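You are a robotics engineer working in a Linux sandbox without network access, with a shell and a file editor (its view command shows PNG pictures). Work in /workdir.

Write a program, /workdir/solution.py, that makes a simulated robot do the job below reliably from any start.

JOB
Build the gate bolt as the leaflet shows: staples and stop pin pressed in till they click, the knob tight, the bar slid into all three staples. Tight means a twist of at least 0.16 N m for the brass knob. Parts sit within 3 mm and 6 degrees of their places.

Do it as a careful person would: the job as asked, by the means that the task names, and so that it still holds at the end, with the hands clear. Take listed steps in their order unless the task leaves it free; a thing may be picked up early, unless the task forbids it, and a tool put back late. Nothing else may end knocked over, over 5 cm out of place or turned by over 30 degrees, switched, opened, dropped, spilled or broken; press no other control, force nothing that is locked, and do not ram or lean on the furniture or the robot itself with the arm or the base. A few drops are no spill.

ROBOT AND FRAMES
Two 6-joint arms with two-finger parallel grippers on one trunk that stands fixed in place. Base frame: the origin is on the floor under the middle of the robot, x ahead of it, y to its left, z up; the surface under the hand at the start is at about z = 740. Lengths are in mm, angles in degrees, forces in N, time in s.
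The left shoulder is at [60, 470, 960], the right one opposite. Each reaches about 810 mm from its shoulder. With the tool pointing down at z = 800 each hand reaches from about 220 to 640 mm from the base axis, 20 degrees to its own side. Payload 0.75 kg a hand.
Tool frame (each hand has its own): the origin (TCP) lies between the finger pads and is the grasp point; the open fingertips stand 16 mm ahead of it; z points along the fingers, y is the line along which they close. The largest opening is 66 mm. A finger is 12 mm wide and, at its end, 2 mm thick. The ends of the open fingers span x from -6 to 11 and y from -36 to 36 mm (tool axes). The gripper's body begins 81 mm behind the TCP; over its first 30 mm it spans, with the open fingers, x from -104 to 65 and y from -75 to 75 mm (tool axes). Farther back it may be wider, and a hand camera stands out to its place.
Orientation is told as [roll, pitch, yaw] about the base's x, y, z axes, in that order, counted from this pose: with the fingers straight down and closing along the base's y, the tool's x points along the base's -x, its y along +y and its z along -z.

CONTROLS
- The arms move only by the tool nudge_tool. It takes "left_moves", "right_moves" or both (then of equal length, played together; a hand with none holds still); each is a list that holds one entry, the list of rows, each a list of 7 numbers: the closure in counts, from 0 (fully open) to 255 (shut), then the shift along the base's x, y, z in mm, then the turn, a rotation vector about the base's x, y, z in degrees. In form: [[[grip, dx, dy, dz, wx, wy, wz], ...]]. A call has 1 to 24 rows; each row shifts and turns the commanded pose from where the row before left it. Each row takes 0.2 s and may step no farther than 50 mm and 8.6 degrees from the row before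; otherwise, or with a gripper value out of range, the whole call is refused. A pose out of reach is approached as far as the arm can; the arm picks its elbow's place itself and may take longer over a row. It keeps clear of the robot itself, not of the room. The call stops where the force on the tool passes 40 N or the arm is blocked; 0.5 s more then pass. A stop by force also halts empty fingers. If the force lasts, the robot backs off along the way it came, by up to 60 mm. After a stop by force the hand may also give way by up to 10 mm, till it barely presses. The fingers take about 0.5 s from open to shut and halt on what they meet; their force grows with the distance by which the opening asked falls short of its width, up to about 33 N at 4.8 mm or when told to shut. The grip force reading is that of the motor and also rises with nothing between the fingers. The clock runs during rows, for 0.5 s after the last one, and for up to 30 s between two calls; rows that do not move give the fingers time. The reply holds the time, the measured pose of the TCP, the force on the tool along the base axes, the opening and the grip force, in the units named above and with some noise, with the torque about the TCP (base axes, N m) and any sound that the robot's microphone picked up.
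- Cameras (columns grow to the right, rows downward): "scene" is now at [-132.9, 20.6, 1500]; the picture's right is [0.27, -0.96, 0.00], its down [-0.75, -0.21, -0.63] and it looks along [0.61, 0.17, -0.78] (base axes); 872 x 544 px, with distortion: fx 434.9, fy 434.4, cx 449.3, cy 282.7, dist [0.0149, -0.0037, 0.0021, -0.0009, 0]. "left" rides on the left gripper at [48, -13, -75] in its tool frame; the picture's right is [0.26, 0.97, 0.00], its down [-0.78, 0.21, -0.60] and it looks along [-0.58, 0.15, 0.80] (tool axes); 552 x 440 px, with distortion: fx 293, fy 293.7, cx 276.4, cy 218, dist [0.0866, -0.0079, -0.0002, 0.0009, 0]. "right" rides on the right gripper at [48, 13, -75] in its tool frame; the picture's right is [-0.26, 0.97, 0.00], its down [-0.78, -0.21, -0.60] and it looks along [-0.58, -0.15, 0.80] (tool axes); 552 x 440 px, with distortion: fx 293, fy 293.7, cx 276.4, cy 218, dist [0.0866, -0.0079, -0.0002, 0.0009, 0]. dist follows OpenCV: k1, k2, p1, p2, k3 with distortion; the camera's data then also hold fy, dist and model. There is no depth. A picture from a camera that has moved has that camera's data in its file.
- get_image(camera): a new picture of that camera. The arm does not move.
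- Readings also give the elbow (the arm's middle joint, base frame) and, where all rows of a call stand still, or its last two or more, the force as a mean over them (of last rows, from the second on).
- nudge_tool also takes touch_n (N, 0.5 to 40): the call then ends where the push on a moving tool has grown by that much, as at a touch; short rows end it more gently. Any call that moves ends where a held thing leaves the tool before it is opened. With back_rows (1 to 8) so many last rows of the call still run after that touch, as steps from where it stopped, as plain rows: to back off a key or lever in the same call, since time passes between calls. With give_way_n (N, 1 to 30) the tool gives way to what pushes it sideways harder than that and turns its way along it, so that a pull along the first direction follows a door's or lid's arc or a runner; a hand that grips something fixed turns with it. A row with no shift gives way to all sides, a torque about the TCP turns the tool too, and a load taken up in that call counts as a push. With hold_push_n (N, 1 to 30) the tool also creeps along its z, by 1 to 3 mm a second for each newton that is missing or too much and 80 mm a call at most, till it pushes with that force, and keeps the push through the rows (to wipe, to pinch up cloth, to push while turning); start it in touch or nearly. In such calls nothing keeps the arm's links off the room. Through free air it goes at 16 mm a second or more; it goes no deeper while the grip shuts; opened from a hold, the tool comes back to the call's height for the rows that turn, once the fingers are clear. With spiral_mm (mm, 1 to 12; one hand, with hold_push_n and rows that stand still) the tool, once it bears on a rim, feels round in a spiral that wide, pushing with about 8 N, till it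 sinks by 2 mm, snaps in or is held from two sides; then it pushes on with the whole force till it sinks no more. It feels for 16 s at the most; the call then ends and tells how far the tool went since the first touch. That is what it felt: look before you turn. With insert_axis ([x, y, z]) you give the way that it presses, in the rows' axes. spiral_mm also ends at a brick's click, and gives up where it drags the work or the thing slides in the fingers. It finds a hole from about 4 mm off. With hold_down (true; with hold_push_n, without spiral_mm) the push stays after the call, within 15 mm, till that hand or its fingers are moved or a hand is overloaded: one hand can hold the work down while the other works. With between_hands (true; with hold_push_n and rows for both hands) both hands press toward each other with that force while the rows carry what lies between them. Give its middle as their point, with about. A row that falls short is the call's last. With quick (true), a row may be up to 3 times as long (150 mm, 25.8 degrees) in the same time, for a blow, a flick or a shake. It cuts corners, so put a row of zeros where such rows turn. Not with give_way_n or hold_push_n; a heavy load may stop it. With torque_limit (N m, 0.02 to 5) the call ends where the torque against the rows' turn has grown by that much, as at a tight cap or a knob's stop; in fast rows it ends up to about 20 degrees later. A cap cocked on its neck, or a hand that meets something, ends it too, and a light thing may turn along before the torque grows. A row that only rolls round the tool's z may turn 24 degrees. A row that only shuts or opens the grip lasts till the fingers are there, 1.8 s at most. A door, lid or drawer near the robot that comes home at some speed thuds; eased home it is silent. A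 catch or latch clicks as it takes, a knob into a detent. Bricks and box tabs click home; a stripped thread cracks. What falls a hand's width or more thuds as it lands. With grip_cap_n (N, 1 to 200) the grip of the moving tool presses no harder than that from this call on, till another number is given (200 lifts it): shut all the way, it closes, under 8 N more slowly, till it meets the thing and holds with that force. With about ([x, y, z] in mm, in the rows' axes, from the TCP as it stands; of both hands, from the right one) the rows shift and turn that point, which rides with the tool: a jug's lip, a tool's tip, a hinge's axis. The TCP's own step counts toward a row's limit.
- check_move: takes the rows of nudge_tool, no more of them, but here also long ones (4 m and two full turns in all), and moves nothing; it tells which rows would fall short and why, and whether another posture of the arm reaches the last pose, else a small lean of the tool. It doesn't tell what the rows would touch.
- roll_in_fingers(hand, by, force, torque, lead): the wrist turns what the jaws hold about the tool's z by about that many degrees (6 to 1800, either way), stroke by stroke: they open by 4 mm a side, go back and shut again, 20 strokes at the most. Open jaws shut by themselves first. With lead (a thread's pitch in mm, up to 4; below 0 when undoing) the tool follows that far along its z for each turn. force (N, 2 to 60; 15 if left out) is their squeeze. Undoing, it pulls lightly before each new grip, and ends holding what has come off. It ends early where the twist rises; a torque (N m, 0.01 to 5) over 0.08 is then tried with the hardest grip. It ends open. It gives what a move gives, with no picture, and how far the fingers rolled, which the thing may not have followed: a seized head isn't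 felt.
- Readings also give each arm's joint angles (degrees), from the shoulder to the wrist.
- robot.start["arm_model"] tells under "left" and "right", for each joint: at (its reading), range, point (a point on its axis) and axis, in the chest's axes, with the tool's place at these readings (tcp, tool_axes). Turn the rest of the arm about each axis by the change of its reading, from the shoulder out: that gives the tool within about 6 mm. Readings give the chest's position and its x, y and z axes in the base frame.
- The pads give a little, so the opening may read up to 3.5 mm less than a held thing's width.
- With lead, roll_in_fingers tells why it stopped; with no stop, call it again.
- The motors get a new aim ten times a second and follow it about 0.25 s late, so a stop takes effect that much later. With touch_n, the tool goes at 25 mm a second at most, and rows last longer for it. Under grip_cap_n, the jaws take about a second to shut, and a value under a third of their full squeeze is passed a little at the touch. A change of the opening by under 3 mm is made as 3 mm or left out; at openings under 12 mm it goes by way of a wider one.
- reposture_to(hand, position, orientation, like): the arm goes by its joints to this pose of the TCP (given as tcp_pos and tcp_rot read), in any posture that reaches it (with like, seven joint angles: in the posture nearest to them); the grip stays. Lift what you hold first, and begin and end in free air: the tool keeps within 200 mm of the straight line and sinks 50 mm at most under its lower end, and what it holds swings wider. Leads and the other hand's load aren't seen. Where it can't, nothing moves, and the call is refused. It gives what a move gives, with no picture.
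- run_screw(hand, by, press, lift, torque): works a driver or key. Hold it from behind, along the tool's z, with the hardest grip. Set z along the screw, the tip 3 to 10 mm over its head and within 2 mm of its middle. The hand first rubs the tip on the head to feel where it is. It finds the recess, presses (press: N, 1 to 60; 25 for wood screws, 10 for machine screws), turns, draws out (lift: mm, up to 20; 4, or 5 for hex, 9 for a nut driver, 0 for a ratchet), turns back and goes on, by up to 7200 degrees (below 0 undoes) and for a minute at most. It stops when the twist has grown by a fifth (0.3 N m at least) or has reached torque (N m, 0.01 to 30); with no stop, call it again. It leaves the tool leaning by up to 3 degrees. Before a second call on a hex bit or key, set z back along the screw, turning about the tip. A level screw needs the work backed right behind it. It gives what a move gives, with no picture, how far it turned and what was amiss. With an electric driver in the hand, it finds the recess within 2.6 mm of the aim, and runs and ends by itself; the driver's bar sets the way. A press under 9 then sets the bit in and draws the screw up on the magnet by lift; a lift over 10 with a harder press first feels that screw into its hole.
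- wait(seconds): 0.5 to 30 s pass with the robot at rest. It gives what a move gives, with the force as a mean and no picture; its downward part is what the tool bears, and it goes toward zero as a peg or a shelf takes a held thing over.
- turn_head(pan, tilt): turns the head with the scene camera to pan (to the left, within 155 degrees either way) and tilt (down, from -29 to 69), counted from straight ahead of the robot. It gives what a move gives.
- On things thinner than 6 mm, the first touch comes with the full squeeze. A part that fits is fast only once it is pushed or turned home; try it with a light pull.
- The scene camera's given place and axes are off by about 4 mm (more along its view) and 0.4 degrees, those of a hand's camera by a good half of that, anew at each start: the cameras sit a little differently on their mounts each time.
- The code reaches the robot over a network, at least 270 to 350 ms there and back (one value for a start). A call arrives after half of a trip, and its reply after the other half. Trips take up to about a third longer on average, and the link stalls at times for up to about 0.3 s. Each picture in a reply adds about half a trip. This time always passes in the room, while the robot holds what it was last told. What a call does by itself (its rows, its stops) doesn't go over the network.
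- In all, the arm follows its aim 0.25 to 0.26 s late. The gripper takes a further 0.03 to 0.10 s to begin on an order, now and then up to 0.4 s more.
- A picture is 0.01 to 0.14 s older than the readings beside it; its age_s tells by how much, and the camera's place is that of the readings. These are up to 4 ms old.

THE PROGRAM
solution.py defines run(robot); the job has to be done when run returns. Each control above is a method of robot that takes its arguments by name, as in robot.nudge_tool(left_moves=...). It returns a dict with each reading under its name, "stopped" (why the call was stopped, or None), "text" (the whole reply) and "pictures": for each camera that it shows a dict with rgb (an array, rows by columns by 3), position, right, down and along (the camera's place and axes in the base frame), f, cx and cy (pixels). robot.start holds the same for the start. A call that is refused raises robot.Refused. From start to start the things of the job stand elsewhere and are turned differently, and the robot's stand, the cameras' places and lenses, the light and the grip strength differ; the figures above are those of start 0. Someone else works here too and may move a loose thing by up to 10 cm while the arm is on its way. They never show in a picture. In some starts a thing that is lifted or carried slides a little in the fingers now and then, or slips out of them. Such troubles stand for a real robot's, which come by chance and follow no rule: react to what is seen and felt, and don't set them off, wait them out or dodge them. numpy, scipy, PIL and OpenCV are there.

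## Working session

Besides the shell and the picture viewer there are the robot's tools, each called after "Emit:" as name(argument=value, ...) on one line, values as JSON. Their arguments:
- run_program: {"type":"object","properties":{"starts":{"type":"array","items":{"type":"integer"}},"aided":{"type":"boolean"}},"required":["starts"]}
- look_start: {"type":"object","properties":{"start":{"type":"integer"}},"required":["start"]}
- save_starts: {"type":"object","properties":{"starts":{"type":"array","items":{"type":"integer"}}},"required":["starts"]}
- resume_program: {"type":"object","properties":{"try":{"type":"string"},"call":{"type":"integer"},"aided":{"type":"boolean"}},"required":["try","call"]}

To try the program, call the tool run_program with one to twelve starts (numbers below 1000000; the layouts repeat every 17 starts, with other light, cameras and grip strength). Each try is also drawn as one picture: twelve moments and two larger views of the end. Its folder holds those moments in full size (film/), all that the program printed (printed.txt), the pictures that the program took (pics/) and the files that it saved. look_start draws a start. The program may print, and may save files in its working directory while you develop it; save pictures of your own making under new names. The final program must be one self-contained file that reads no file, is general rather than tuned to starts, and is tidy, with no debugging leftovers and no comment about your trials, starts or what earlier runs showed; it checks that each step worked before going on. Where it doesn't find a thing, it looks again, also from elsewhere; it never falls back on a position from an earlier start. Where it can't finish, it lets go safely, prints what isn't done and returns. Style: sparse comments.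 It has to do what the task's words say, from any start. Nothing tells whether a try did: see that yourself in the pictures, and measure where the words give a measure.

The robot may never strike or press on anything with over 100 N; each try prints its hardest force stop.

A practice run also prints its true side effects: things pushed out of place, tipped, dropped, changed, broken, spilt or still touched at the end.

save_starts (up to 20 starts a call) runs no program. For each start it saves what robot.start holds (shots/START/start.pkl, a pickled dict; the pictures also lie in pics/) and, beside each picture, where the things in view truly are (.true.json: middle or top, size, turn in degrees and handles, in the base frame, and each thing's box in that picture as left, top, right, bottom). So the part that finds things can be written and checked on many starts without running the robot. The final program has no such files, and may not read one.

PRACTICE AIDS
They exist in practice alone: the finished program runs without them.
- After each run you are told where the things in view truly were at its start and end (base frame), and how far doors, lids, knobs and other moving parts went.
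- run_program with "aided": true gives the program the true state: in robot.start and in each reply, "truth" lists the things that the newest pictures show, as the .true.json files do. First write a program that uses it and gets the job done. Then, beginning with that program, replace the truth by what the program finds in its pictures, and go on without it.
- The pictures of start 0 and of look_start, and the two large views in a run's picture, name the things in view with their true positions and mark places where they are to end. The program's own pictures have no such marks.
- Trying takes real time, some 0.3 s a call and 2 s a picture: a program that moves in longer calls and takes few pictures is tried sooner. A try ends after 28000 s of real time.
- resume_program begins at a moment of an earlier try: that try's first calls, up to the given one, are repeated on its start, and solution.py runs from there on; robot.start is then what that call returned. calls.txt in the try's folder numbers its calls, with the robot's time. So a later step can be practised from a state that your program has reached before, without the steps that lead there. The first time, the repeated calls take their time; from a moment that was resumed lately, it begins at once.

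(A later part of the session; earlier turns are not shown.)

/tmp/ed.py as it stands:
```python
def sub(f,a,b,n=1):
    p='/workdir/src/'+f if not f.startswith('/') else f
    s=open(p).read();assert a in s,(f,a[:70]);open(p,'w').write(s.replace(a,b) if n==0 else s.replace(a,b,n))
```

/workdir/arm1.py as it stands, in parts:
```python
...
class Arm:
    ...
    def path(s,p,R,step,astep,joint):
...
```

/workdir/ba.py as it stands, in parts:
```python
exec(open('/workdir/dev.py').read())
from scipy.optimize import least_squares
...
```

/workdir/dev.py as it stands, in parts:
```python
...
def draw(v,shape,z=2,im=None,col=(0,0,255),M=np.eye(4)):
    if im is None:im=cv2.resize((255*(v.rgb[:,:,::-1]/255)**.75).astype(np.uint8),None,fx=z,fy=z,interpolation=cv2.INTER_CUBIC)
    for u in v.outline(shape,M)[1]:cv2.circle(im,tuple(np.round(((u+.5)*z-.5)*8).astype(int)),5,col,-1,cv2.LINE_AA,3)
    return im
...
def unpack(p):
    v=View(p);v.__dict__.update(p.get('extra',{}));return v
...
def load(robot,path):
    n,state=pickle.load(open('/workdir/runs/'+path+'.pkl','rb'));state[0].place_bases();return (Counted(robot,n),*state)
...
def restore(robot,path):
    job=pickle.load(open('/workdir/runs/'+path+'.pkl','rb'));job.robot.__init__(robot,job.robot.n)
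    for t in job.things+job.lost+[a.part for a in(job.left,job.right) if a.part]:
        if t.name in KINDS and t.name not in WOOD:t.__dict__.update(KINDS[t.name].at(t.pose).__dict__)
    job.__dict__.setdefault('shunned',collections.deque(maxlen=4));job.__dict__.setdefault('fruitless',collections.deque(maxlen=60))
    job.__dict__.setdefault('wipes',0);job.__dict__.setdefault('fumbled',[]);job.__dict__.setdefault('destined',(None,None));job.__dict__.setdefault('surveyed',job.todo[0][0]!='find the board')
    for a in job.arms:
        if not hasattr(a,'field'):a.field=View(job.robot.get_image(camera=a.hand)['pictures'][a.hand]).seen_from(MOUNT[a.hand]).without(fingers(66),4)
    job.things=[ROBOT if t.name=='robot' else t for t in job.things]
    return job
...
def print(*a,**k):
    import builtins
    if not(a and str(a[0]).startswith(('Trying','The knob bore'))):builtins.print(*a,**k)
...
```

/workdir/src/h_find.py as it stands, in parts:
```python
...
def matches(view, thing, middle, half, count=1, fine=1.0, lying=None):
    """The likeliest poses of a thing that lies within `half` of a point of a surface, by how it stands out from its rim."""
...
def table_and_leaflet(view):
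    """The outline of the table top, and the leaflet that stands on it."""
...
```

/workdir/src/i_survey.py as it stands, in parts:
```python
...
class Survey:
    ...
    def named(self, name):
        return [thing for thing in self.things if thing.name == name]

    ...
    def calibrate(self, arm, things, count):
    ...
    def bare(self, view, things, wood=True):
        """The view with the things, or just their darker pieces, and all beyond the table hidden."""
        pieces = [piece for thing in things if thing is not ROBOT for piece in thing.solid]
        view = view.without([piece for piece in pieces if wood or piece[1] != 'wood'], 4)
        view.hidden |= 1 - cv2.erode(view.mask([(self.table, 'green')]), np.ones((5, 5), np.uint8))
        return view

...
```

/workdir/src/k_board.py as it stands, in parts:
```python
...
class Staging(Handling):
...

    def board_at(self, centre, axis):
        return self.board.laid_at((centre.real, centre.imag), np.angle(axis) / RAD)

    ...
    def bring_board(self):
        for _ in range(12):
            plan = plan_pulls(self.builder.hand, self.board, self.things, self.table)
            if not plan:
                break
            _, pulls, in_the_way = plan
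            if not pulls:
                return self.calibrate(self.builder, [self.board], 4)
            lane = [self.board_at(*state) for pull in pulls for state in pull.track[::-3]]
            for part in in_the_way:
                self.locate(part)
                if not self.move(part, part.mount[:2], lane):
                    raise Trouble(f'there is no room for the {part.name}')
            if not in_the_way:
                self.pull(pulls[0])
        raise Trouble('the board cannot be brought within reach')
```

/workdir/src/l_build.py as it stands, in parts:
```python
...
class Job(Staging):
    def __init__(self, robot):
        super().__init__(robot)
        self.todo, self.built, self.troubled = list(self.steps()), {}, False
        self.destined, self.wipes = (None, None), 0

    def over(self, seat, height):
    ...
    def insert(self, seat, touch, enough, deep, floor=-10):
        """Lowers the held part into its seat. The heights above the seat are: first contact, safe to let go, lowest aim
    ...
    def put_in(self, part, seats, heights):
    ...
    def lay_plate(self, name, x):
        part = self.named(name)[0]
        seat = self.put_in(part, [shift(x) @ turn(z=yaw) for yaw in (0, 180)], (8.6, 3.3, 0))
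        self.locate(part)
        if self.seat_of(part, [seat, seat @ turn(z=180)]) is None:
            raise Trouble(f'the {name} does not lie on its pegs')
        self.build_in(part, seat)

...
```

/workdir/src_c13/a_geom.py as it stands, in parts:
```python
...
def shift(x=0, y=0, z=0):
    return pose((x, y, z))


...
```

```bash
cd /tmp && cat > /tmp/r3.py <<'EOF'
import sys;sys.path.insert(0,'/workdir')
from dev import *
import dev;dev.log=lambda *a:None
job=pickle.load(open('/workdir/runs/064_start174/ck_end.pkl','rb'))
d=pickle.load(open(sorted(glob.glob('/workdir/runs/064_start174/v*_review.pkl'),key=lambda f:int(f.split('/v')[-1][:4]))[-2],'rb'))
v=unpack(d[0][0][0]);v.hidden*=0
job.table=table_and_leaflet(v)[0];print(job.table[:,:2].tolist())
b=job.bare(v,job.things)
im=draw(b,[],3);h=cv2.resize(b.hidden,None,fx=3,fy=3,interpolation=0)>0;im[h]=im[h]*.6+[90,0,0]
br=cv2.cvtColor(cv2.resize((v.maps['brass'].clip(0,1)*255).astype(np.uint8),None,fx=3,fy=3),cv2.COLOR_GRAY2BGR)
cv2.imwrite('/workdir/v/a.png',np.hstack([im[950:1200,1650:2050],br[950:1200,1650:2050]]))
EOF
python3 r3.py; sed -n 1,60p /workdir/src/c_vision.py
```

```text
[[870.0, 692.0], [610.0, 692.0], [394.0, 688.0], [254.0, 684.0], [218.0, 680.0], [214.0, 676.0], [214.0, 304.0], [218.0, -60.0], [222.0, -368.0], [226.0, -508.0], [234.0, -516.0], [622.0, -516.0], [826.0, -512.0], [870.0, -508.0]]


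# Hues, as the logarithms of red and of blue over green.
GREEN, OAK = np.array([-0.11, -0.14]), np.array([0.3, -0.39])


class View:
    """A picture, its material maps and its camera. `eye` is the camera's pose in the frame that fits refer to."""

    def __init__(self, picture):
        self.rgb = picture['rgb']
        u, _, vt = np.linalg.svd(np.array([picture['right'], picture['down'], picture['along']], float).T)
        self.told = self.eye = pose(picture['position'], u @ vt)
        self.K = np.array([[picture['f'], 0, picture['cx']], [0, picture.get('fy', picture['f']), picture['cy']], [0, 0, 1]])
        self.dist = np.array(picture.get('dist', np.zeros(5)), float)
        self.size = self.rgb.shape[:2]
        self.hidden = np.zeros(self.size, np.uint8)
        image = cv2.GaussianBlur(self.rgb.astype(np.float32), (0, 0), 0.8)
        level = image.mean(2)
        dark, dim = np.percentile(level[::3, ::3], (2, 18))
        grey = image[level <= dim][::5]
        self.image = (image / np.median(grey / (grey.mean(1, keepdims=True) + 1e-3), 0)).astype(np.float32)
        log = np.log(np.maximum(self.image - 0.55 * dark, 0.2 * dark + 1))
        hue, light = log[..., ::2] - log[..., 1:2], log.mean(2)
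        cloth = hue[(hue < (-0.02, -0.03)).all(2) & (light > np.log(dark + 1) + 0.4)][::5]
        unmix = inv(np.array([1.15 * np.median(cloth, 0) if len(cloth) > 1500 else GREEN, OAK]))
        green, wood = np.clip(hue @ unmix, 0, 1.2).transpose(2, 0, 1)
        metal = np.clip(1 - green - wood, 0, 1)
        maps = {'green': green, 'wood': np.minimum(wood, 1), 'steel': metal, 'metal': metal - 0.6 * light,
                'hole': 0.4 * metal - 1.2 * light, 'brass': np.clip(-hue[..., 1] - 0.3, 0, 0.6) * 1.6,
                'light': light, 'gleam': 3 * np.minimum(np.log((level + 0.1) / (dark + 0.1)), 0.3)}
        self.maps = {name: m.astype(np.float32) for name, m in maps.items()}

    def seen_from(self, eye):
        view = copy.copy(self)
        view.eye = eye
        return view

    def pixels(self, X):
        x, y = X[..., 0] / X[..., 2], X[..., 1] / X[..., 2]
        k1, k2, p1, p2, k3 = self.dist
        r = np.minimum(x * x + y * y, 3)
        f = 1 + r * (k1 + r * (k2 + r * k3))
        return np.stack([(x * f + 2 * p1 * x * y + p2 * (r + 2 * x * x)) * self.K[0, 0] + self.K[0, 2],
                         (y * f + 2 * p2 * x * y + p1 * (r + 2 * y * y)) * self.K[1, 1] + self.K[1, 2]], -1)

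    def project(self, X):
        return self.pixels(apply(inv(self.eye), X))

    def rim(self, X, spacing=3.0):
        """Points along the outline of a convex piece: in the camera's frame, as pixels, and their outward normals."""
        X = apply(inv(self.eye), X)
        front = X[:, 2] >= 12
        if not front.any():
            return None
        if not front.all():
            a, b = X[front][:, None], X[~front][None]
            X = np.r_[X[front], (a + (b - a) * ((a[..., 2] - 12) / (a[..., 2] - b[..., 2]))[..., None]).reshape(-1, 3)]
        rays = X[:, :2] / X[:, 2:]
        hull = cv2.convexHull(rays.astype(np.float32), returnPoints=False)[:, 0]
```

View /workdir/v/a.png

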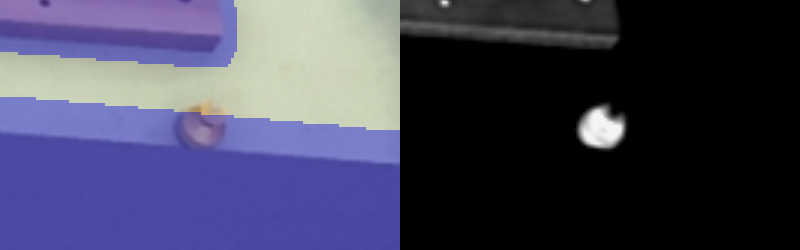

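```bash
cd /tmp && cat > /tmp/r3.py <<'EOF'
import sys;sys.path.insert(0,'/workdir')
from dev import *
import dev;dev.log=lambda *a:None
from multiprocessing import Pool
def do(a):
    run,k=a
    job=pickle.load(open(f'/workdir/runs/{run}/ck_end.pkl','rb'));job.things=[ROBOT if t.name=='robot' else t for t in job.things]
    d=pickle.load(open(sorted(glob.glob(f'/workdir/runs/{run}/v*_review.pkl'),key=lambda f:int(f.split('/v')[-1][:4]))[k],'rb'))
    v=unpack(d[0][0][0]);v.hidden*=0
    job.table=table_and_leaflet(v)[0]
    b=job.bare(v,job.things)
    return [(run,n,[(round(s,2),M[:3,3].round().tolist()) for s,M in matches(b,KINDS[n],MIDDLE,HALF,3)]) for n in('knob','pin','staple')]
for r in Pool(2).map(do,[('064_start174',-2),('064_start181',-2),('064_start177',-1)]):
    for x in r:print(*x)
EOF
python3 r3.py
```

```text
064_start174 knob [(0.49, [211.0, -276.0, 753.0]), (0.34, [259.0, -276.0, 753.0]), (0.08, [234.0, -309.0, 753.0])]
064_start174 pin [(0.18, [225.0, -266.0, 748.0]), (0.13, [243.0, -277.0, 748.0]), (0.1, [219.0, 80.0, 748.0])]
064_start174 staple [(0.16, [226.0, -281.0, 747.0]), (0.15, [229.0, -253.0, 747.0]), (0.12, [225.0, 90.0, 747.0])]
064_start181 knob [(0.0, [197.0, -630.0, 753.0]), (0.0, [197.0, -630.0, 753.0]), (0.0, [197.0, -630.0, 753.0])]
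064_start181 pin [(0.19, [239.0, -419.0, 748.0]), (0.18, [371.0, 549.0, 748.0]), (0.18, [475.0, -437.0, 748.0])]
064_start181 staple [(0.16, [244.0, 489.0, 747.0]), (0.16, [249.0, -423.0, 747.0]), (0.16, [489.0, -454.0, 747.0])]
064_start177 knob [(0.0, [197.0, -630.0, 753.0]), (0.0, [197.0, -630.0, 753.0]), (0.0, [197.0, -630.0, 753.0])]
064_start177 pin [(0.19, [246.0, 109.0, 748.0]), (0.18, [247.0, 432.0, 748.0]), (0.18, [246.0, 131.0, 748.0])]
064_start177 staple [(0.2, [255.0, 126.0, 747.0]), (0.2, [255.0, 102.0, 747.0]), (0.19, [253.0, 272.0, 747.0])]
```

Emit:
resume_program(try="064_start177", call=188, aided=true)

```text
start 177: the program ran to its end; ended at 777 s after 137 calls; force stops 0; side effects: none; picture: runs/065_start177/film.png
truly, at the start (base frame, mm): oak show board middle [542.0, -3.0, 758.0], turned -87.0 degrees; back plate middle [515.0, 388.0, 751.0], turned 169.0 degrees; keeper plate middle [430.0, 550.0, 742.0], turned 31.0 degrees; slide bar middle [353.0, 125.0, 746.0], turned 97.0 degrees; guide staple middle [470.0, -386.0, 747.0], turned 83.0 degrees; guide staple middle [302.0, -293.0, 747.0], turned 7.0 degrees; guide staple middle [552.0, -262.0, 747.0], turned 4.0 degrees; brass knob middle [330.0, -43.0, 753.0], turned -73.0 degrees; stop pin middle [325.0, -161.0, 748.0], turned -38.0 degrees; staple rack middle [370.0, -180.0, 752.0], turned -90.0 degrees; plate rest middle [402.0, 354.0, 747.0], turned -99.0 degrees
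truly, at the end (base frame, mm): oak show board middle [504.0, 175.0, 758.0], turned -112.0 degrees; back plate middle [508.0, 185.0, 770.0], turned 68.0 degrees; keeper plate middle [430.0, 550.0, 742.0], turned 31.0 degrees; slide bar middle [353.0, 125.0, 746.0], turned 97.0 degrees; guide staple middle [470.0, -386.0, 747.0], turned 83.0 degrees; guide staple middle [302.0, -293.0, 747.0], turned 7.0 degrees; guide staple middle [552.0, -262.0, 747.0], turned 4.0 degrees; brass knob middle [330.0, -43.0, 753.0], turned -73.0 degrees; stop pin middle [325.0, -161.0, 748.0], turned -38.0 degrees; plate rest middle [402.0, 354.0, 747.0], turned -99.0 degrees; staple rack middle [370.0, -180.0, 752.0], turned -90.0 degrees
BUILT
```

```bash
cd /workdir && W=170 ./L 065_start177 'open_to|send|fit\[|settle' | grep -E 'drag|creep|examine|\*\*\*' | head -30
```

```text
  192-196 examine back plate[580 337 742] => back plate[580 337 743] 
    196 > drag back plate[580 337 743]
      202-210 creep @[582.5 338.9 758.4] [ 3.5 -0. 16.2] => 2.43 miss [-1.1 0.4 -3.5 0.4 0.4 -0.1] F[-10.3, 2.1, 0.6] 
    196-212 drag 
  212-217 examine back plate[583 355 743] 
    219-224 examine back plate[580 337 742] => back plate[580 339 742] 
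    224 > drag back plate[580 339 742]
      228-238 creep @[577.8 336.1 757.9] [ 3.5 0. 16.2] => 3.06 miss [-0.3 0.3 -3.1 0.2 0.2 -0. ] F[-2.0, 0.7, -1.0] 
    224-240 drag 
  240-245 examine back plate[583 357 742] => back plate[579 339 742] 
    245 > drag back plate[579 339 742]
      251-258 creep @[576. 337.7 757.9] [ 3.5 -0. 16.2] => 3.34 miss [-0. -0.1 -3.1 0.5 -0.2 0. ] F[-2.3, 1.2, -0.3] 
    245-260 drag 
  260-265 examine back plate[582 357 742] => back plate[582 350 742] 
    265 > drag back plate[582 350 742]
      269-276 creep @[578.6 348.5 757.9] [ 3.5 0. 16.2] => 3.32 miss [-2.2 0.1 -3.3 -0.2 0.6 -0. ] F[2.6, -0.6, -0.3] 
    265-278 drag 
  278-283 examine back plate[585 368 742] => back plate[583 362 742] 
    288-294 creep @[586. 360.4 758.2] [ 3.5 0. 16.2] 4.50 [-0. -0. -1.] => -0.41 miss [ 1.8 -0.1 0.4 -0.2 -0. 0.1] F[-4.2, 1.0, -1.2] 
  304-312 creep @[506.8 180.5 785. ] [ 3.2 0.2 16.9] => 0.31 miss [ 0.1 0. -0.2 -0.2 0.1 -0. ] F[-0.6, -0.1, -2.2] 
314-320 examine back plate[508 183 771] => back plate[508 183 770] 
```

```bash
cd /workdir && grep -H 'TROUBLE.*\(has moved\|not where\|does not see\|out of reach\)' runs/0[4-6]*/log.txt | sed 's|runs/||; s|/log.txt:TROUBLE||' | awk '{k=$1; $2=""; print}' | uniq -c | cut -c1-130 | head -70; grep -l 'Trying again' runs/054*/printed.txt | xargs grep -h 'Trying' | sort | uniq -c
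```

```text
      1 040_start2  find_the_board the left camera does not see the board as expected
      1 040_start8  lay_the_keeper_plate_on_its_pegs the keeper plate has moved
      2 040_start9  start_the_bar the bar has moved
      1 044_start40  press_staple_2_in the staple has moved
      1 044_start43  lay_the_keeper_plate_on_its_pegs the keeper plate has moved
      1 044_start45  start_the_bar the bar is not where it was put
      1 044_start47  press_staple_3_in the staple has moved
      1 044_start49  find_the_board the left camera does not see the board as expected
      5 044_start49  start_the_bar a pose is out of reach
      5 044_start50  bring_the_board_within_reach the board has moved
      1 050_start52  find_the_board the left camera does not see the board as expected
      1 050_start55  lay_the_keeper_plate_on_its_pegs the keeper plate has moved
      1 050_start59  bring_the_board_within_reach the staple has moved
      1 050_start60  press_staple_3_in the staple has moved
      1 050_start66  find_the_board the left camera does not see the board as expected
      1 050_start67  bring_the_board_within_reach the board has moved
      1 052_start69  find_the_board the left camera does not see the board as expected
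      1 052_start72  lay_the_keeper_plate_on_its_pegs the keeper plate has moved
      1 052_start73  press_staple_2_in the staple has moved
      1 052_start75  find_the_board the left camera does not see the board as expected
      1 053_start81  press_staple_2_in the staple has moved
      1 053_start90  press_staple_2_in the staple has moved
      1 055_start109  press_staple_2_in the staple has moved
      1 056_start117  press_staple_2_in the staple has moved
      1 056_start119  lay_the_back_plate_on_its_pegs the back plate has moved
      1 057_start122  find_the_board the left camera does not see the board as expected
      2 057_start122  slide_the_bar_in the bar is out of reach
      1 057_start125  bring_the_board_within_reach the keeper plate has moved
      1 057_start126  press_the_stop_pin_in the pin has moved
      1 057_start127  press_staple_2_in the staple has moved
      1 057_start128  bring_the_board_within_reach the bar has moved
      1 057_start129  screw_the_knob_in the knob has moved
      1 057_start137  press_staple_3_in the staple has moved
      1 058_start126  press_staple_1_in the staple has moved
      1 058_start132  bring_the_board_within_reach the left camera does not see the board as expected
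      1 059_start138  press_staple_2_in the staple has moved
      1 059_start139  press_staple_2_in the staple has moved
      1 059_start140  bring_the_board_within_reach the left camera does not see the board as expected
      1 059_start143  find_the_board the left camera does not see the board as expected
      1 059_start145  find_the_board the left camera does not see the board as expected
      1 059_start147  bring_the_board_within_reach the staple has moved
      1 059_start148  bring_the_board_within_reach the left camera does not see the board as expected
      1 059_start149  press_the_stop_pin_in the pin has moved
      1 060_start126  lay_the_keeper_plate_on_its_pegs the keeper plate has moved
      1 060_start152  press_staple_3_in the staple has moved
      1 061_start160  press_staple_2_in the staple has moved
      1 061_start162  bring_the_board_within_reach the board has moved
      1 063_start170  find_the_board the left camera does not see the board as expected
      1 063_start170  screw_the_knob_in the board has moved
      1 063_start172  press_staple_1_in the staple has moved
     11 064_start169  lay_the_back_plate_on_its_pegs a pose is out of reach
      1 064_start170  bring_the_board_within_reach the board has moved
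      1 064_start174  screw_the_knob_in the knob has moved
      1 064_start177  lay_the_back_plate_on_its_pegs the back plate has moved
      1 064_start177  start_the_bar the bar is not where it was put
      1 064_start178  bring_the_board_within_reach the staple has moved
      1 064_start179  press_staple_1_in the staple has moved
      1 Trying again, as the board has moved.
      1 Trying again, as the grip on the peg failed.
      1 Trying again, as the keeper plate has moved.
      1 Trying again, as the left arm was stopped: stopped in row 13 (left hand): the held thing left the tool; the commanded pose is now the measured one.
      1 Trying again, as the left arm was stopped: stopped in row 14 (left hand): the held thing left the tool; the commanded pose is now the measured one.
      1 Trying again, as the left arm was stopped: stopped in row 17 (left hand): the held thing left the tool; the commanded pose is now the measured one.
      1 Trying again, as the left arm was stopped: stopped in row 18 (left hand): the held thing left the tool; the commanded pose is now the measured one.
      1 Trying again, as the left arm was stopped: stopped in row 3 (left hand): the held thing left the tool; the commanded pose is now the measured one.
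      2 Trying again, as the left arm was stopped: stopped in row 5 (left hand): the held thing left the tool; the commanded pose is now the measured one.
      2 Trying again, as the left arm was stopped: stopped in row 6 (left hand): the held thing left the tool; the commanded pose is now the measured one.
      1 Trying again, as the staple has moved.
```

```bash
cd /tmp && cat > /tmp/e4.py <<'EOF'
from ed import sub
sub('k_board.py','''    def board_at(self, centre, axis):''','''    def __init__(self, robot):
        super().__init__(robot)
        self.brought = np.eye(4)

    def board_at(self, centre, axis):''')
sub('k_board.py','''                return self.calibrate(self.builder, [self.board], 4)
''','''                self.calibrate(self.builder, [self.board], 4)
                self.brought = self.board.pose
                return
''')
sub('l_build.py','''        part = self.named(name)[0]
        seat = self.put_in(part, [shift(x)''','''        if not self.built and max(gap(self.brought, self.board.pose)) > 8:
            self.bring_board()
        part = self.named(name)[0]
        seat = self.put_in(part, [shift(x)''')
sub('/workdir/dev.py',"job.__dict__.setdefault('wipes',0);","job.__dict__.setdefault('wipes',0);job.__dict__.setdefault('brought',job.board and job.board.pose);")
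EOF
python3 e4.py && python3 lint.py; cd /workdir && ./build.sh dev
```

```text
unused globals ['run']
unused methods []
unused attrs set()
2236 lines {120: 52, 130: 2, 140: 0, 150: 0}
smoke ok 7
```

Emit:
run_program(starts=[183,184,185,186,187,188,189,190,191,192,193,194])

```text
start 183: the program ran to its end; ended at 3299 s after 1464 calls; force stops 0; side effects: none; picture: runs/066_start183/film.png
truly, at the start (base frame, mm): oak show board middle [617.0, 202.0, 758.0], turned -89.0 degrees; back plate middle [420.0, 537.0, 756.0], turned -147.0 degrees; keeper plate middle [336.0, 312.0, 742.0], turned -140.0 degrees; slide bar middle [445.0, 275.0, 746.0], turned 62.0 degrees; guide staple middle [374.0, -242.0, 747.0], turned 94.0 degrees; guide staple middle [298.0, 204.0, 747.0], turned 110.0 degrees; guide staple middle [345.0, 131.0, 747.0], turned 34.0 degrees; brass knob middle [434.0, -168.0, 753.0], turned -138.0 degrees; stop pin middle [535.0, -27.0, 748.0], turned 93.0 degrees; staple rack middle [399.0, -62.0, 752.0], turned -96.0 degrees; plate rest middle [431.0, 539.0, 747.0], turned -71.0 degrees
truly, at the end (base frame, mm): oak show board middle [521.0, 266.0, 758.0], turned -67.0 degrees; back plate middle [518.0, 275.0, 770.0], turned -67.0 degrees; keeper plate middle [561.0, 171.0, 770.0], turned 113.0 degrees; slide bar middle [530.0, 246.0, 779.0], turned -68.0 degrees; guide staple middle [561.0, 171.0, 774.0], turned 112.0 degrees; guide staple middle [500.0, 316.0, 774.0], turned 112.0 degrees; guide staple middle [535.0, 233.0, 774.0], turned 111.0 degrees; brass knob middle [523.0, 263.0, 797.0], turned 37.0 degrees; stop pin middle [473.0, 381.0, 771.0], turned 59.0 degrees; plate rest middle [431.0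, 539.0, 747.0], turned -71.0 degrees
BUILT

start 184: the program ran to its end; ended at 2136 s after 913 calls; force stops 0; side effects: none; picture: runs/066_start184/film.png
truly, at the start (base frame, mm): oak show board middle [511.0, -42.0, 758.0], turned -95.0 degrees; back plate middle [339.0, -6.0, 742.0], turned -122.0 degrees; keeper plate middle [581.0, 233.0, 742.0], turned 152.0 degrees; slide bar middle [351.0, 284.0, 760.0], turned -91.0 degrees; guide staple middle [565.0, -299.0, 747.0], turned 172.0 degrees; guide staple middle [294.0, -302.0, 747.0], turned 124.0 degrees; guide staple middle [296.0, -144.0, 747.0], turned 161.0 degrees; brass knob middle [438.0, -255.0, 753.0], turned 69.0 degrees; stop pin middle [391.0, -118.0, 748.0], turned 118.0 degrees; staple rack middle [370.0, -280.0, 752.0], turned -90.0 degrees; plate rest middle [362.0, 242.0, 747.0], turned -85.0 degrees
truly, at the end (base frame, mm): oak show board middle [514.0, 384.0, 758.0], turned -95.0 degrees; back plate middle [515.0, 394.0, 770.0], turned 85.0 degrees; keeper plate middle [506.0, 282.0, 770.0], turned -95.0 degrees; slide bar middle [512.0, 364.0, 779.0], turned -95.0 degrees; guide staple middle [506.0, 283.0, 774.0], turned 84.0 degrees; guide staple middle [511.0, 349.0, 774.0], turned -94.0 degrees; guide staple middle [518.0, 439.0, 774.0], turned 85.0 degrees; brass knob middle [513.0, 381.0, 797.0], turned 71.0 degrees; stop pin middle [523.0, 509.0, 771.0], turned 75.0 degrees; staple rack middle [370.0, -280.0, 752.0], turned -90.0 degrees; plate rest middle [362.0, 242.0, 747.0], turned -85.0 degrees
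BUILT

start 185: the program ran to its end; ended at 2203 s after 957 calls; force stops 0; side effects: none; picture: runs/066_start185/film.png
truly, at the start (base frame, mm): oak show board middle [566.0, -16.0, 758.0], turned -91.0 degrees; back plate middle [368.0, 379.0, 753.0], turned 49.0 degrees; keeper plate middle [345.0, 174.0, 756.0], turned -176.0 degrees; slide bar middle [593.0, 228.0, 746.0], turned -154.0 degrees; guide staple middle [295.0, -233.0, 747.0], turned 68.0 degrees; guide staple middle [376.0, 41.0, 747.0], turned -43.0 degrees; guide staple middle [458.0, 5.0, 747.0], turned 140.0 degrees; brass knob middle [358.0, -79.0, 753.0], turned 65.0 degrees; stop pin middle [475.0, -229.0, 748.0], turned -83.0 degrees; staple rack middle [370.0, -280.0, 752.0], turned -90.0 degrees; plate rest middle [370.0, 238.0, 747.0], turned -99.0 degrees
truly, at the end (base frame, mm): oak show board middle [519.0, 265.0, 758.0], turned -95.0 degrees; back plate middle [521.0, 275.0, 770.0], turned -95.0 degrees; keeper plate middle [511.0, 163.0, 770.0], turned 85.0 degrees; slide bar middle [518.0, 245.0, 779.0], turned -95.0 degrees; guide staple middle [511.0, 163.0, 774.0], turned 84.0 degrees; guide staple middle [516.0, 230.0, 774.0], turned 85.0 degrees; guide staple middle [524.0, 320.0, 774.0], turned 84.0 degrees; brass knob middle [519.0, 263.0, 797.0], turned 105.0 degrees; stop pin middle [530.0, 389.0, 771.0], turned 51.0 degrees; staple rack middle [370.0, -280.0, 752.0], turned -90.0 degrees; plate rest middle [370.0, 238.0, 747.0], turned -100.0 degrees
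BUILT

start 186: the program ran to its end; ended at 2101 s after 917 calls; force stops 0; side effects: none; picture: runs/066_start186/film.png
truly, at the start (base frame, mm): oak show board middle [590.0, -94.0, 758.0], turned 107.0 degrees; back plate middle [507.0, 357.0, 756.0], turned 96.0 degrees; keeper plate middle [503.0, 173.0, 756.0], turned -54.0 degrees; slide bar middle [326.0, 74.0, 746.0], turned -108.0 degrees; guide staple middle [448.0, -44.0, 747.0], turned -85.0 degrees; guide staple middle [308.0, -97.0, 747.0], turned 122.0 degrees; guide staple middle [569.0, -315.0, 747.0], turned -81.0 degrees; brass knob middle [383.0, -130.0, 753.0], turned 22.0 degrees; stop pin middle [467.0, -168.0, 748.0], turned -15.0 degrees; staple rack middle [353.0, -271.0, 752.0], turned -93.0 degrees; plate rest middle [507.0, 240.0, 747.0], turned -71.0 degrees
truly, at the end (base frame, mm): oak show board middle [538.0, -281.0, 758.0], turned 80.0 degrees; back plate middle [537.0, -291.0, 770.0], turned 80.0 degrees; keeper plate middle [556.0, -181.0, 770.0], turned -100.0 degrees; slide bar middle [541.0, -262.0, 779.0], turned 80.0 degrees; guide staple middle [556.0, -181.0, 774.0], turned -100.0 degrees; guide staple middle [544.0, -247.0, 774.0], turned -100.0 degrees; guide staple middle [529.0, -335.0, 774.0], turned -100.0 degrees; brass knob middle [538.0, -280.0, 797.0], turned -108.0 degrees; stop pin middle [516.0, -404.0, 771.0], turned -130.0 degrees; staple rack middle [353.0, -271.0, 752.0], turned -93.0 degrees
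BUILT

start 187: the program ran to its end; ended at 2266 s after 974 calls; force stops 0; side effects: none; picture: runs/066_start187/film.png
truly, at the start (base frame, mm): oak show board middle [558.0, 98.0, 758.0], turned -86.0 degrees; back plate middle [403.0, 539.0, 753.0], turned 66.0 degrees; keeper plate middle [351.0, 354.0, 757.0], turned 44.0 degrees; slide bar middle [515.0, 417.0, 754.0], turned -168.0 degrees; guide staple middle [357.0, 183.0, 747.0], turned 163.0 degrees; guide staple middle [573.0, -258.0, 747.0], turned 4.0 degrees; guide staple middle [314.0, 8.0, 747.0], turned -56.0 degrees; brass knob middle [302.0, -158.0, 753.0], turned -145.0 degrees; stop pin middle [343.0, -347.0, 748.0], turned -60.0 degrees; staple rack middle [370.0, -180.0, 752.0], turned -90.0 degrees; plate rest middle [381.0, 389.0, 747.0], turned -72.0 degrees; leaflet middle [770.0, 124.0, 873.0], turned -96.0 degrees
truly, at the end (base frame, mm): oak show board middle [483.0, 179.0, 758.0], turned -121.0 degrees; back plate middle [488.0, 188.0, 770.0], turned -121.0 degrees; keeper plate middle [430.0, 92.0, 770.0], turned 59.0 degrees; slide bar middle [473.0, 162.0, 779.0], turned -121.0 degrees; guide staple middle [511.0, 227.0, 774.0], turned 59.0 degrees; guide staple middle [431.0, 92.0, 774.0], turned 59.0 degrees; guide staple middle [465.0, 149.0, 774.0], turned -121.0 degrees; brass knob middle [482.0, 178.0, 797.0], turned 47.0 degrees; stop pin middle [547.0, 287.0, 771.0], turned 87.0 degrees; plate rest middle [381.0, 389.0, 747.0], turned -72.0 degrees; staple rack middle [370.0, -180.0, 752.0], turned -90.0 degrees
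BUILT

start 188: the program ran to its end; ended at 2186 s after 961 calls; force stops 0; side effects: none; picture: runs/066_start188/film.png
truly, at the start (base frame, mm): oak show board middle [617.0, 75.0, 758.0], turned 93.0 degrees; back plate middle [386.0, 53.0, 742.0], turned -88.0 degrees; keeper plate middle [338.0, 427.0, 752.0], turned 43.0 degrees; slide bar middle [601.0, 393.0, 746.0], turned 49.0 degrees; guide staple middle [393.0, -456.0, 747.0], turned -49.0 degrees; guide staple middle [475.0, -156.0, 747.0], turned 56.0 degrees; guide staple middle [481.0, -55.0, 747.0], turned 140.0 degrees; brass knob middle [312.0, -34.0, 753.0], turned -157.0 degrees; stop pin middle [321.0, -304.0, 748.0], turned 81.0 degrees; plate rest middle [398.0, 363.0, 747.0], turned -110.0 degrees; staple rack middle [370.0, -230.0, 752.0], turned -90.0 degrees
truly, at the end (base frame, mm): oak show board middle [536.0, 261.0, 758.0], turned 60.0 degrees; back plate middle [531.0, 252.0, 770.0], turned -120.0 degrees; keeper plate middle [587.0, 349.0, 770.0], turned -119.0 degrees; slide bar middle [546.0, 279.0, 779.0], turned 60.0 degrees; guide staple middle [587.0, 350.0, 774.0], turned -120.0 degrees; guide staple middle [553.0, 292.0, 774.0], turned -119.0 degrees; guide staple middle [509.0, 213.0, 774.0], turned -120.0 degrees; brass knob middle [537.0, 263.0, 797.0], turned -100.0 degrees; stop pin middle [474.0, 153.0, 771.0], turned 147.0 degrees; plate rest middle [398.0, 363.0, 747.0], turned -110.0 degrees; staple rack middle [370.0, -230.0, 752.0], turned -90.0 degrees
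BUILT

start 189: the program ran to its end; ended at 2252 s after 941 calls; force stops 0; side effects: none; picture: runs/066_start189/film.png
truly, at the start (base frame, mm): oak show board middle [556.0, -43.0, 758.0], turned -104.0 degrees; back plate middle [608.0, 263.0, 742.0], turned -127.0 degrees; keeper plate middle [461.0, 340.0, 756.0], turned 52.0 degrees; slide bar middle [367.0, 10.0, 746.0], turned -49.0 degrees; guide staple middle [619.0, -275.0, 747.0], turned 34.0 degrees; guide staple middle [373.0, -108.0, 747.0], turned -127.0 degrees; guide staple middle [302.0, -325.0, 747.0], turned 12.0 degrees; brass knob middle [316.0, -144.0, 753.0], turned 93.0 degrees; stop pin middle [576.0, -272.0, 748.0], turned -49.0 degrees; staple rack middle [370.0, -280.0, 752.0], turned -90.0 degrees; plate rest middle [381.0, 267.0, 747.0], turned -105.0 degrees
truly, at the end (base frame, mm): oak show board middle [528.0, 252.0, 758.0], turned -100.0 degrees; back plate middle [529.0, 262.0, 770.0], turned -100.0 degrees; keeper plate middle [510.0, 151.0, 770.0], turned -100.0 degrees; slide bar middle [524.0, 232.0, 779.0], turned -100.0 degrees; guide staple middle [510.0, 152.0, 774.0], turned 80.0 degrees; guide staple middle [537.0, 306.0, 774.0], turned 80.0 degrees; guide staple middle [522.0, 218.0, 774.0], turned 80.0 degrees; brass knob middle [528.0, 250.0, 797.0], turned 66.0 degrees; stop pin middle [549.0, 375.0, 771.0], turned 114.0 degrees; staple rack middle [370.0, -280.0, 752.0], turned -90.0 degrees; plate rest middle [381.0, 267.0, 747.0], turned -105.0 degrees
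BUILT

start 190: the program ran to its end; ended at 2001 s after 879 calls; force stops 0; side effects: none; picture: runs/066_start190/film.png
truly, at the start (base frame, mm): oak show board middle [587.0, 124.0, 758.0], turned -87.0 degrees; back plate middle [360.0, 586.0, 755.0], turned 135.0 degrees; keeper plate middle [626.0, 372.0, 742.0], turned -104.0 degrees; slide bar middle [358.0, 379.0, 760.0], turned -25.0 degrees; guide staple middle [445.0, 164.0, 747.0], turned -145.0 degrees; guide staple middle [305.0, -180.0, 747.0], turned -6.0 degrees; guide staple middle [409.0, 81.0, 747.0], turned -5.0 degrees; brass knob middle [304.0, 4.0, 753.0], turned -123.0 degrees; stop pin middle [403.0, -235.0, 748.0], turned -90.0 degrees; plate rest middle [373.0, 467.0, 747.0], turned -87.0 degrees; staple rack middle [370.0, -80.0, 752.0], turned -90.0 degrees
truly, at the end (base frame, mm): oak show board middle [535.0, 248.0, 758.0], turned -87.0 degrees; back plate middle [534.0, 258.0, 770.0], turned 93.0 degrees; keeper plate middle [539.0, 146.0, 770.0], turned -87.0 degrees; slide bar middle [535.0, 227.0, 779.0], turned -87.0 degrees; guide staple middle [536.0, 213.0, 774.0], turned 93.0 degrees; guide staple middle [540.0, 146.0, 774.0], turned 93.0 degrees; guide staple middle [532.0, 303.0, 774.0], turned 93.0 degrees; brass knob middle [535.0, 245.0, 797.0], turned 115.0 degrees; stop pin middle [528.0, 373.0, 771.0], turned 150.0 degrees; plate rest middle [373.0, 467.0, 747.0], turned -87.0 degrees
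BUILT

start 191: the program ran to its end; ended at 2612 s after 1157 calls; force stops 0; side effects: none; picture: runs/066_start191/film.png
truly, at the start (base frame, mm): oak show board middle [515.0, 62.0, 758.0], turned -95.0 degrees; back plate middle [339.0, 459.0, 756.0], turned -156.0 degrees; keeper plate middle [289.0, 119.0, 742.0], turned 73.0 degrees; slide bar middle [501.0, 345.0, 746.0], turned -80.0 degrees; guide staple middle [536.0, -141.0, 747.0], turned 137.0 degrees; guide staple middle [362.0, 112.0, 747.0], turned -90.0 degrees; guide staple middle [447.0, -230.0, 747.0], turned 41.0 degrees; brass knob middle [269.0, -255.0, 753.0], turned -89.0 degrees; stop pin middle [271.0, 17.0, 748.0], turned 2.0 degrees; staple rack middle [320.0, -180.0, 752.0], turned -90.0 degrees; plate rest middle [345.0, 370.0, 747.0], turned -90.0 degrees; leaflet middle [724.0, 25.0, 873.0], turned -89.0 degrees
truly, at the end (base frame, mm): oak show board middle [469.0, 164.0, 758.0], turned -99.0 degrees; back plate middle [470.0, 173.0, 770.0], turned 81.0 degrees; keeper plate middle [452.0, 63.0, 770.0], turned 81.0 degrees; slide bar middle [465.0, 143.0, 779.0], turned -99.0 degrees; guide staple middle [463.0, 129.0, 774.0], turned 81.0 degrees; guide staple middle [478.0, 218.0, 774.0], turned 80.0 degrees; guide staple middle [452.0, 63.0, 774.0], turned 80.0 degrees; brass knob middle [468.0, 160.0, 797.0], turned -78.0 degrees; stop pin middle [489.0, 287.0, 771.0], turned 112.0 degrees; plate rest middle [345.0, 370.0, 747.0], turned -90.0 degrees; staple rack middle [320.0, -180.0, 752.0], turned -90.0 degrees
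BUILT

start 192: the program ran to its end; ended at 2479 s after 1079 calls; force stops 0; side effects: none; picture: runs/066_start192/film.png
truly, at the start (base frame, mm): oak show board middle [561.0, 76.0, 758.0], turned -93.0 degrees; back plate middle [429.0, 516.0, 756.0], turned -12.0 degrees; keeper plate middle [331.0, 182.0, 742.0], turned -77.0 degrees; slide bar middle [439.0, 348.0, 756.0], turned 97.0 degrees; guide staple middle [328.0, 82.0, 747.0], turned 113.0 degrees; guide staple middle [445.0, 92.0, 747.0], turned 44.0 degrees; guide staple middle [552.0, -176.0, 747.0], turned -156.0 degrees; brass knob middle [304.0, -191.0, 753.0], turned -82.0 degrees; stop pin middle [435.0, -180.0, 748.0], turned 162.0 degrees; staple rack middle [370.0, -180.0, 752.0], turned -90.0 degrees; plate rest middle [432.0, 418.0, 747.0], turned -83.0 degrees
truly, at the end (base frame, mm): oak show board middle [502.0, 159.0, 758.0], turned -127.0 degrees; back plate middle [508.0, 167.0, 770.0], turned 52.0 degrees; keeper plate middle [440.0, 78.0, 770.0], turned 53.0 degrees; slide bar middle [489.0, 144.0, 779.0], turned -128.0 degrees; guide staple middle [535.0, 203.0, 774.0], turned -128.0 degrees; guide staple middle [480.0, 132.0, 774.0], turned -128.0 degrees; guide staple middle [440.0, 78.0, 774.0], turned 53.0 degrees; brass knob middle [500.0, 158.0, 797.0], turned 82.0 degrees; stop pin middle [577.0, 259.0, 771.0], turned 50.0 degrees; plate rest middle [432.0, 418.0, 747.0], turned -83.0 degrees; staple rack middle [370.0, -180.0, 752.0], turned -90.0 degrees
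BUILT

start 193: the program ran to its end; ended at 2389 s after 1010 calls; force stops 1, the hardest at 40 N; side effects: none; picture: runs/066_start193/film.png
truly, at the start (base frame, mm): oak show board middle [547.0, -26.0, 758.0], turned 81.0 degrees; back plate middle [443.0, 372.0, 756.0], turned -45.0 degrees; keeper plate middle [417.0, 18.0, 742.0], turned 99.0 degrees; slide bar middle [365.0, 220.0, 746.0], turned 155.0 degrees; guide staple middle [312.0, 82.0, 747.0], turned -98.0 degrees; guide staple middle [386.0, 115.0, 747.0], turned -127.0 degrees; guide staple middle [414.0, -51.0, 747.0], turned -103.0 degrees; brass knob middle [304.0, 46.0, 753.0], turned -88.0 degrees; stop pin middle [353.0, -128.0, 748.0], turned 142.0 degrees; staple rack middle [307.0, -128.0, 752.0], turned -90.0 degrees; plate rest middle [477.0, 377.0, 747.0], turned -65.0 degrees
truly, at the end (base frame, mm): oak show board middle [462.0, 153.0, 758.0], turned 14.0 degrees; back plate middle [452.0, 151.0, 770.0], turned -167.0 degrees; keeper plate middle [561.0, 177.0, 770.0], turned -167.0 degrees; slide bar middle [481.0, 158.0, 779.0], turned 13.0 degrees; guide staple middle [561.0, 177.0, 774.0], turned -167.0 degrees; guide staple middle [496.0, 162.0, 774.0], turned -167.0 degrees; guide staple middle [408.0, 140.0, 774.0], turned -166.0 degrees; brass knob middle [463.0, 154.0, 797.0], turned -2.0 degrees; stop pin middle [340.0, 124.0, 771.0], turned -101.0 degrees; plate rest middle [477.0, 377.0, 747.0], turned -65.0 degrees
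BUILT

start 194: the program ran to its end; ended at 2072 s after 876 calls; force stops 0; side effects: none; picture: runs/066_start194/film.png
truly, at the start (base frame, mm): oak show board middle [542.0, -3.0, 758.0], turned -87.0 degrees; back plate middle [515.0, 388.0, 751.0], turned 169.0 degrees; keeper plate middle [430.0, 550.0, 742.0], turned 31.0 degrees; slide bar middle [353.0, 125.0, 746.0], turned 97.0 degrees; guide staple middle [470.0, -386.0, 747.0], turned 83.0 degrees; guide staple middle [302.0, -293.0, 747.0], turned 7.0 degrees; guide staple middle [552.0, -262.0, 747.0], turned 4.0 degrees; brass knob middle [330.0, -43.0, 753.0], turned -73.0 degrees; stop pin middle [325.0, -161.0, 748.0], turned -38.0 degrees; staple rack middle [370.0, -180.0, 752.0], turned -90.0 degrees
truly, at the end (base frame, mm): oak show board middle [502.0, 188.0, 758.0], turned -109.0 degrees; back plate middle [506.0, 197.0, 770.0], turned -109.0 degrees; keeper plate middle [469.0, 91.0, 770.0], turned -109.0 degrees; slide bar middle [496.0, 170.0, 779.0], turned -109.0 degrees; guide staple middle [469.0, 91.0, 774.0], turned 70.0 degrees; guide staple middle [520.0, 240.0, 774.0], turned 71.0 degrees; guide staple middle [491.0, 154.0, 774.0], turned 71.0 degrees; brass knob middle [502.0, 187.0, 797.0], turned 56.0 degrees; stop pin middle [543.0, 306.0, 771.0], turned 64.0 degrees; plate rest middle [402.0, 354.0, 747.0], turned -99.0 degrees; staple rack middle [370.0, -180.0, 752.0], turned -90.0 degrees
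BUILT
```

```bash
cd /workdir; ./S 066 | cut -c1-130; cp -r src src_c14
```

```text
== 066_start183 BUILT 1216 t 2794.4 real 1591 cpu 232
TROUBLE 175 lay_the_back_plate_on_its_pegs the held thing left the tool
TROUBLE 203 lay_the_back_plate_on_its_pegs the held thing left the tool
TROUBLE 272 lay_the_keeper_plate_on_its_pegs the held thing left the tool
TROUBLE 297 lay_the_keeper_plate_on_its_pegs the grip on the keeper plate failed
TROUBLE 318 lay_the_keeper_plate_on_its_pegs the held thing left the tool
TROUBLE 347 lay_the_keeper_plate_on_its_pegs the held thing left the tool
TROUBLE 378 lay_the_keeper_plate_on_its_pegs the held thing left the tool
TROUBLE 473 press_staple_1_in the held thing left the tool
TROUBLE 525 press_staple_1_in the grip on the staple failed
TROUBLE 543 press_staple_1_in the staple has moved
TROUBLE 920 screw_the_knob_in the held thing left the tool
TROUBLE 950 screw_the_knob_in the held thing left the tool
TROUBLE 1233 press_the_stop_pin_in the held thing left the tool
TROUBLE 1381 press_the_stop_pin_in the pin does not click home
== 066_start184 BUILT 817 t 1931.4 real 1194 cpu 119
== 066_start185 BUILT 862 t 2003.5 real 1280 cpu 124
== 066_start186 BUILT 835 t 1933.9 real 1226 cpu 144
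== 066_start187 BUILT 877 t 2056.5 real 1280 cpu 148
TROUBLE 146 lay_the_back_plate_on_its_pegs the held thing left the tool
TROUBLE 174 lay_the_back_plate_on_its_pegs the held thing left the tool
TROUBLE 281 press_staple_1_in the staple has moved
== 066_start188 BUILT 863 t 1975.6 real 1221 cpu 124
TROUBLE 177 lay_the_back_plate_on_its_pegs the held thing left the tool
TROUBLE 451 press_staple_3_in the held thing left the tool
== 066_start189 BUILT 841 t 2034.7 real 1202 cpu 128
== 066_start190 BUILT 784 t 1805.1 real 1172 cpu 130
== 066_start191 BUILT 1064 t 2419.0 real 1383 cpu 136
TROUBLE 168 lay_the_back_plate_on_its_pegs the held thing left the tool
TROUBLE 196 lay_the_back_plate_on_its_pegs the held thing left the tool
TROUBLE 262 lay_the_keeper_plate_on_its_pegs the held thing left the tool
TROUBLE 292 lay_the_keeper_plate_on_its_pegs something is in the way of the fingers
TROUBLE 326 lay_the_keeper_plate_on_its_pegs the left hand does not get to its place
TROUBLE 354 lay_the_keeper_plate_on_its_pegs something is in the way of the fingers
TROUBLE 376 lay_the_keeper_plate_on_its_pegs something is in the way of the fingers
386 > drag keeper plate[369  79 756]
== 066_start192 BUILT 986 t 2277.4 real 1340 cpu 157
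TROUBLE 162 lay_the_back_plate_on_its_pegs the held thing left the tool
TROUBLE 199 lay_the_back_plate_on_its_pegs the held thing left the tool
TROUBLE 751 screw_the_knob_in the held thing left the tool
== 066_start193 BUILT 919 t 2191.8 real 1393 cpu 171
TROUBLE 331 bring_the_board_within_reach the held thing left the tool
*** 613 [] stopped in row 2 (left hand): the force on the tool passed its limit at 40 N (the readings are from after the
== 066_start194 BUILT 772 t 1850.9 real 1161 cpu 110
```

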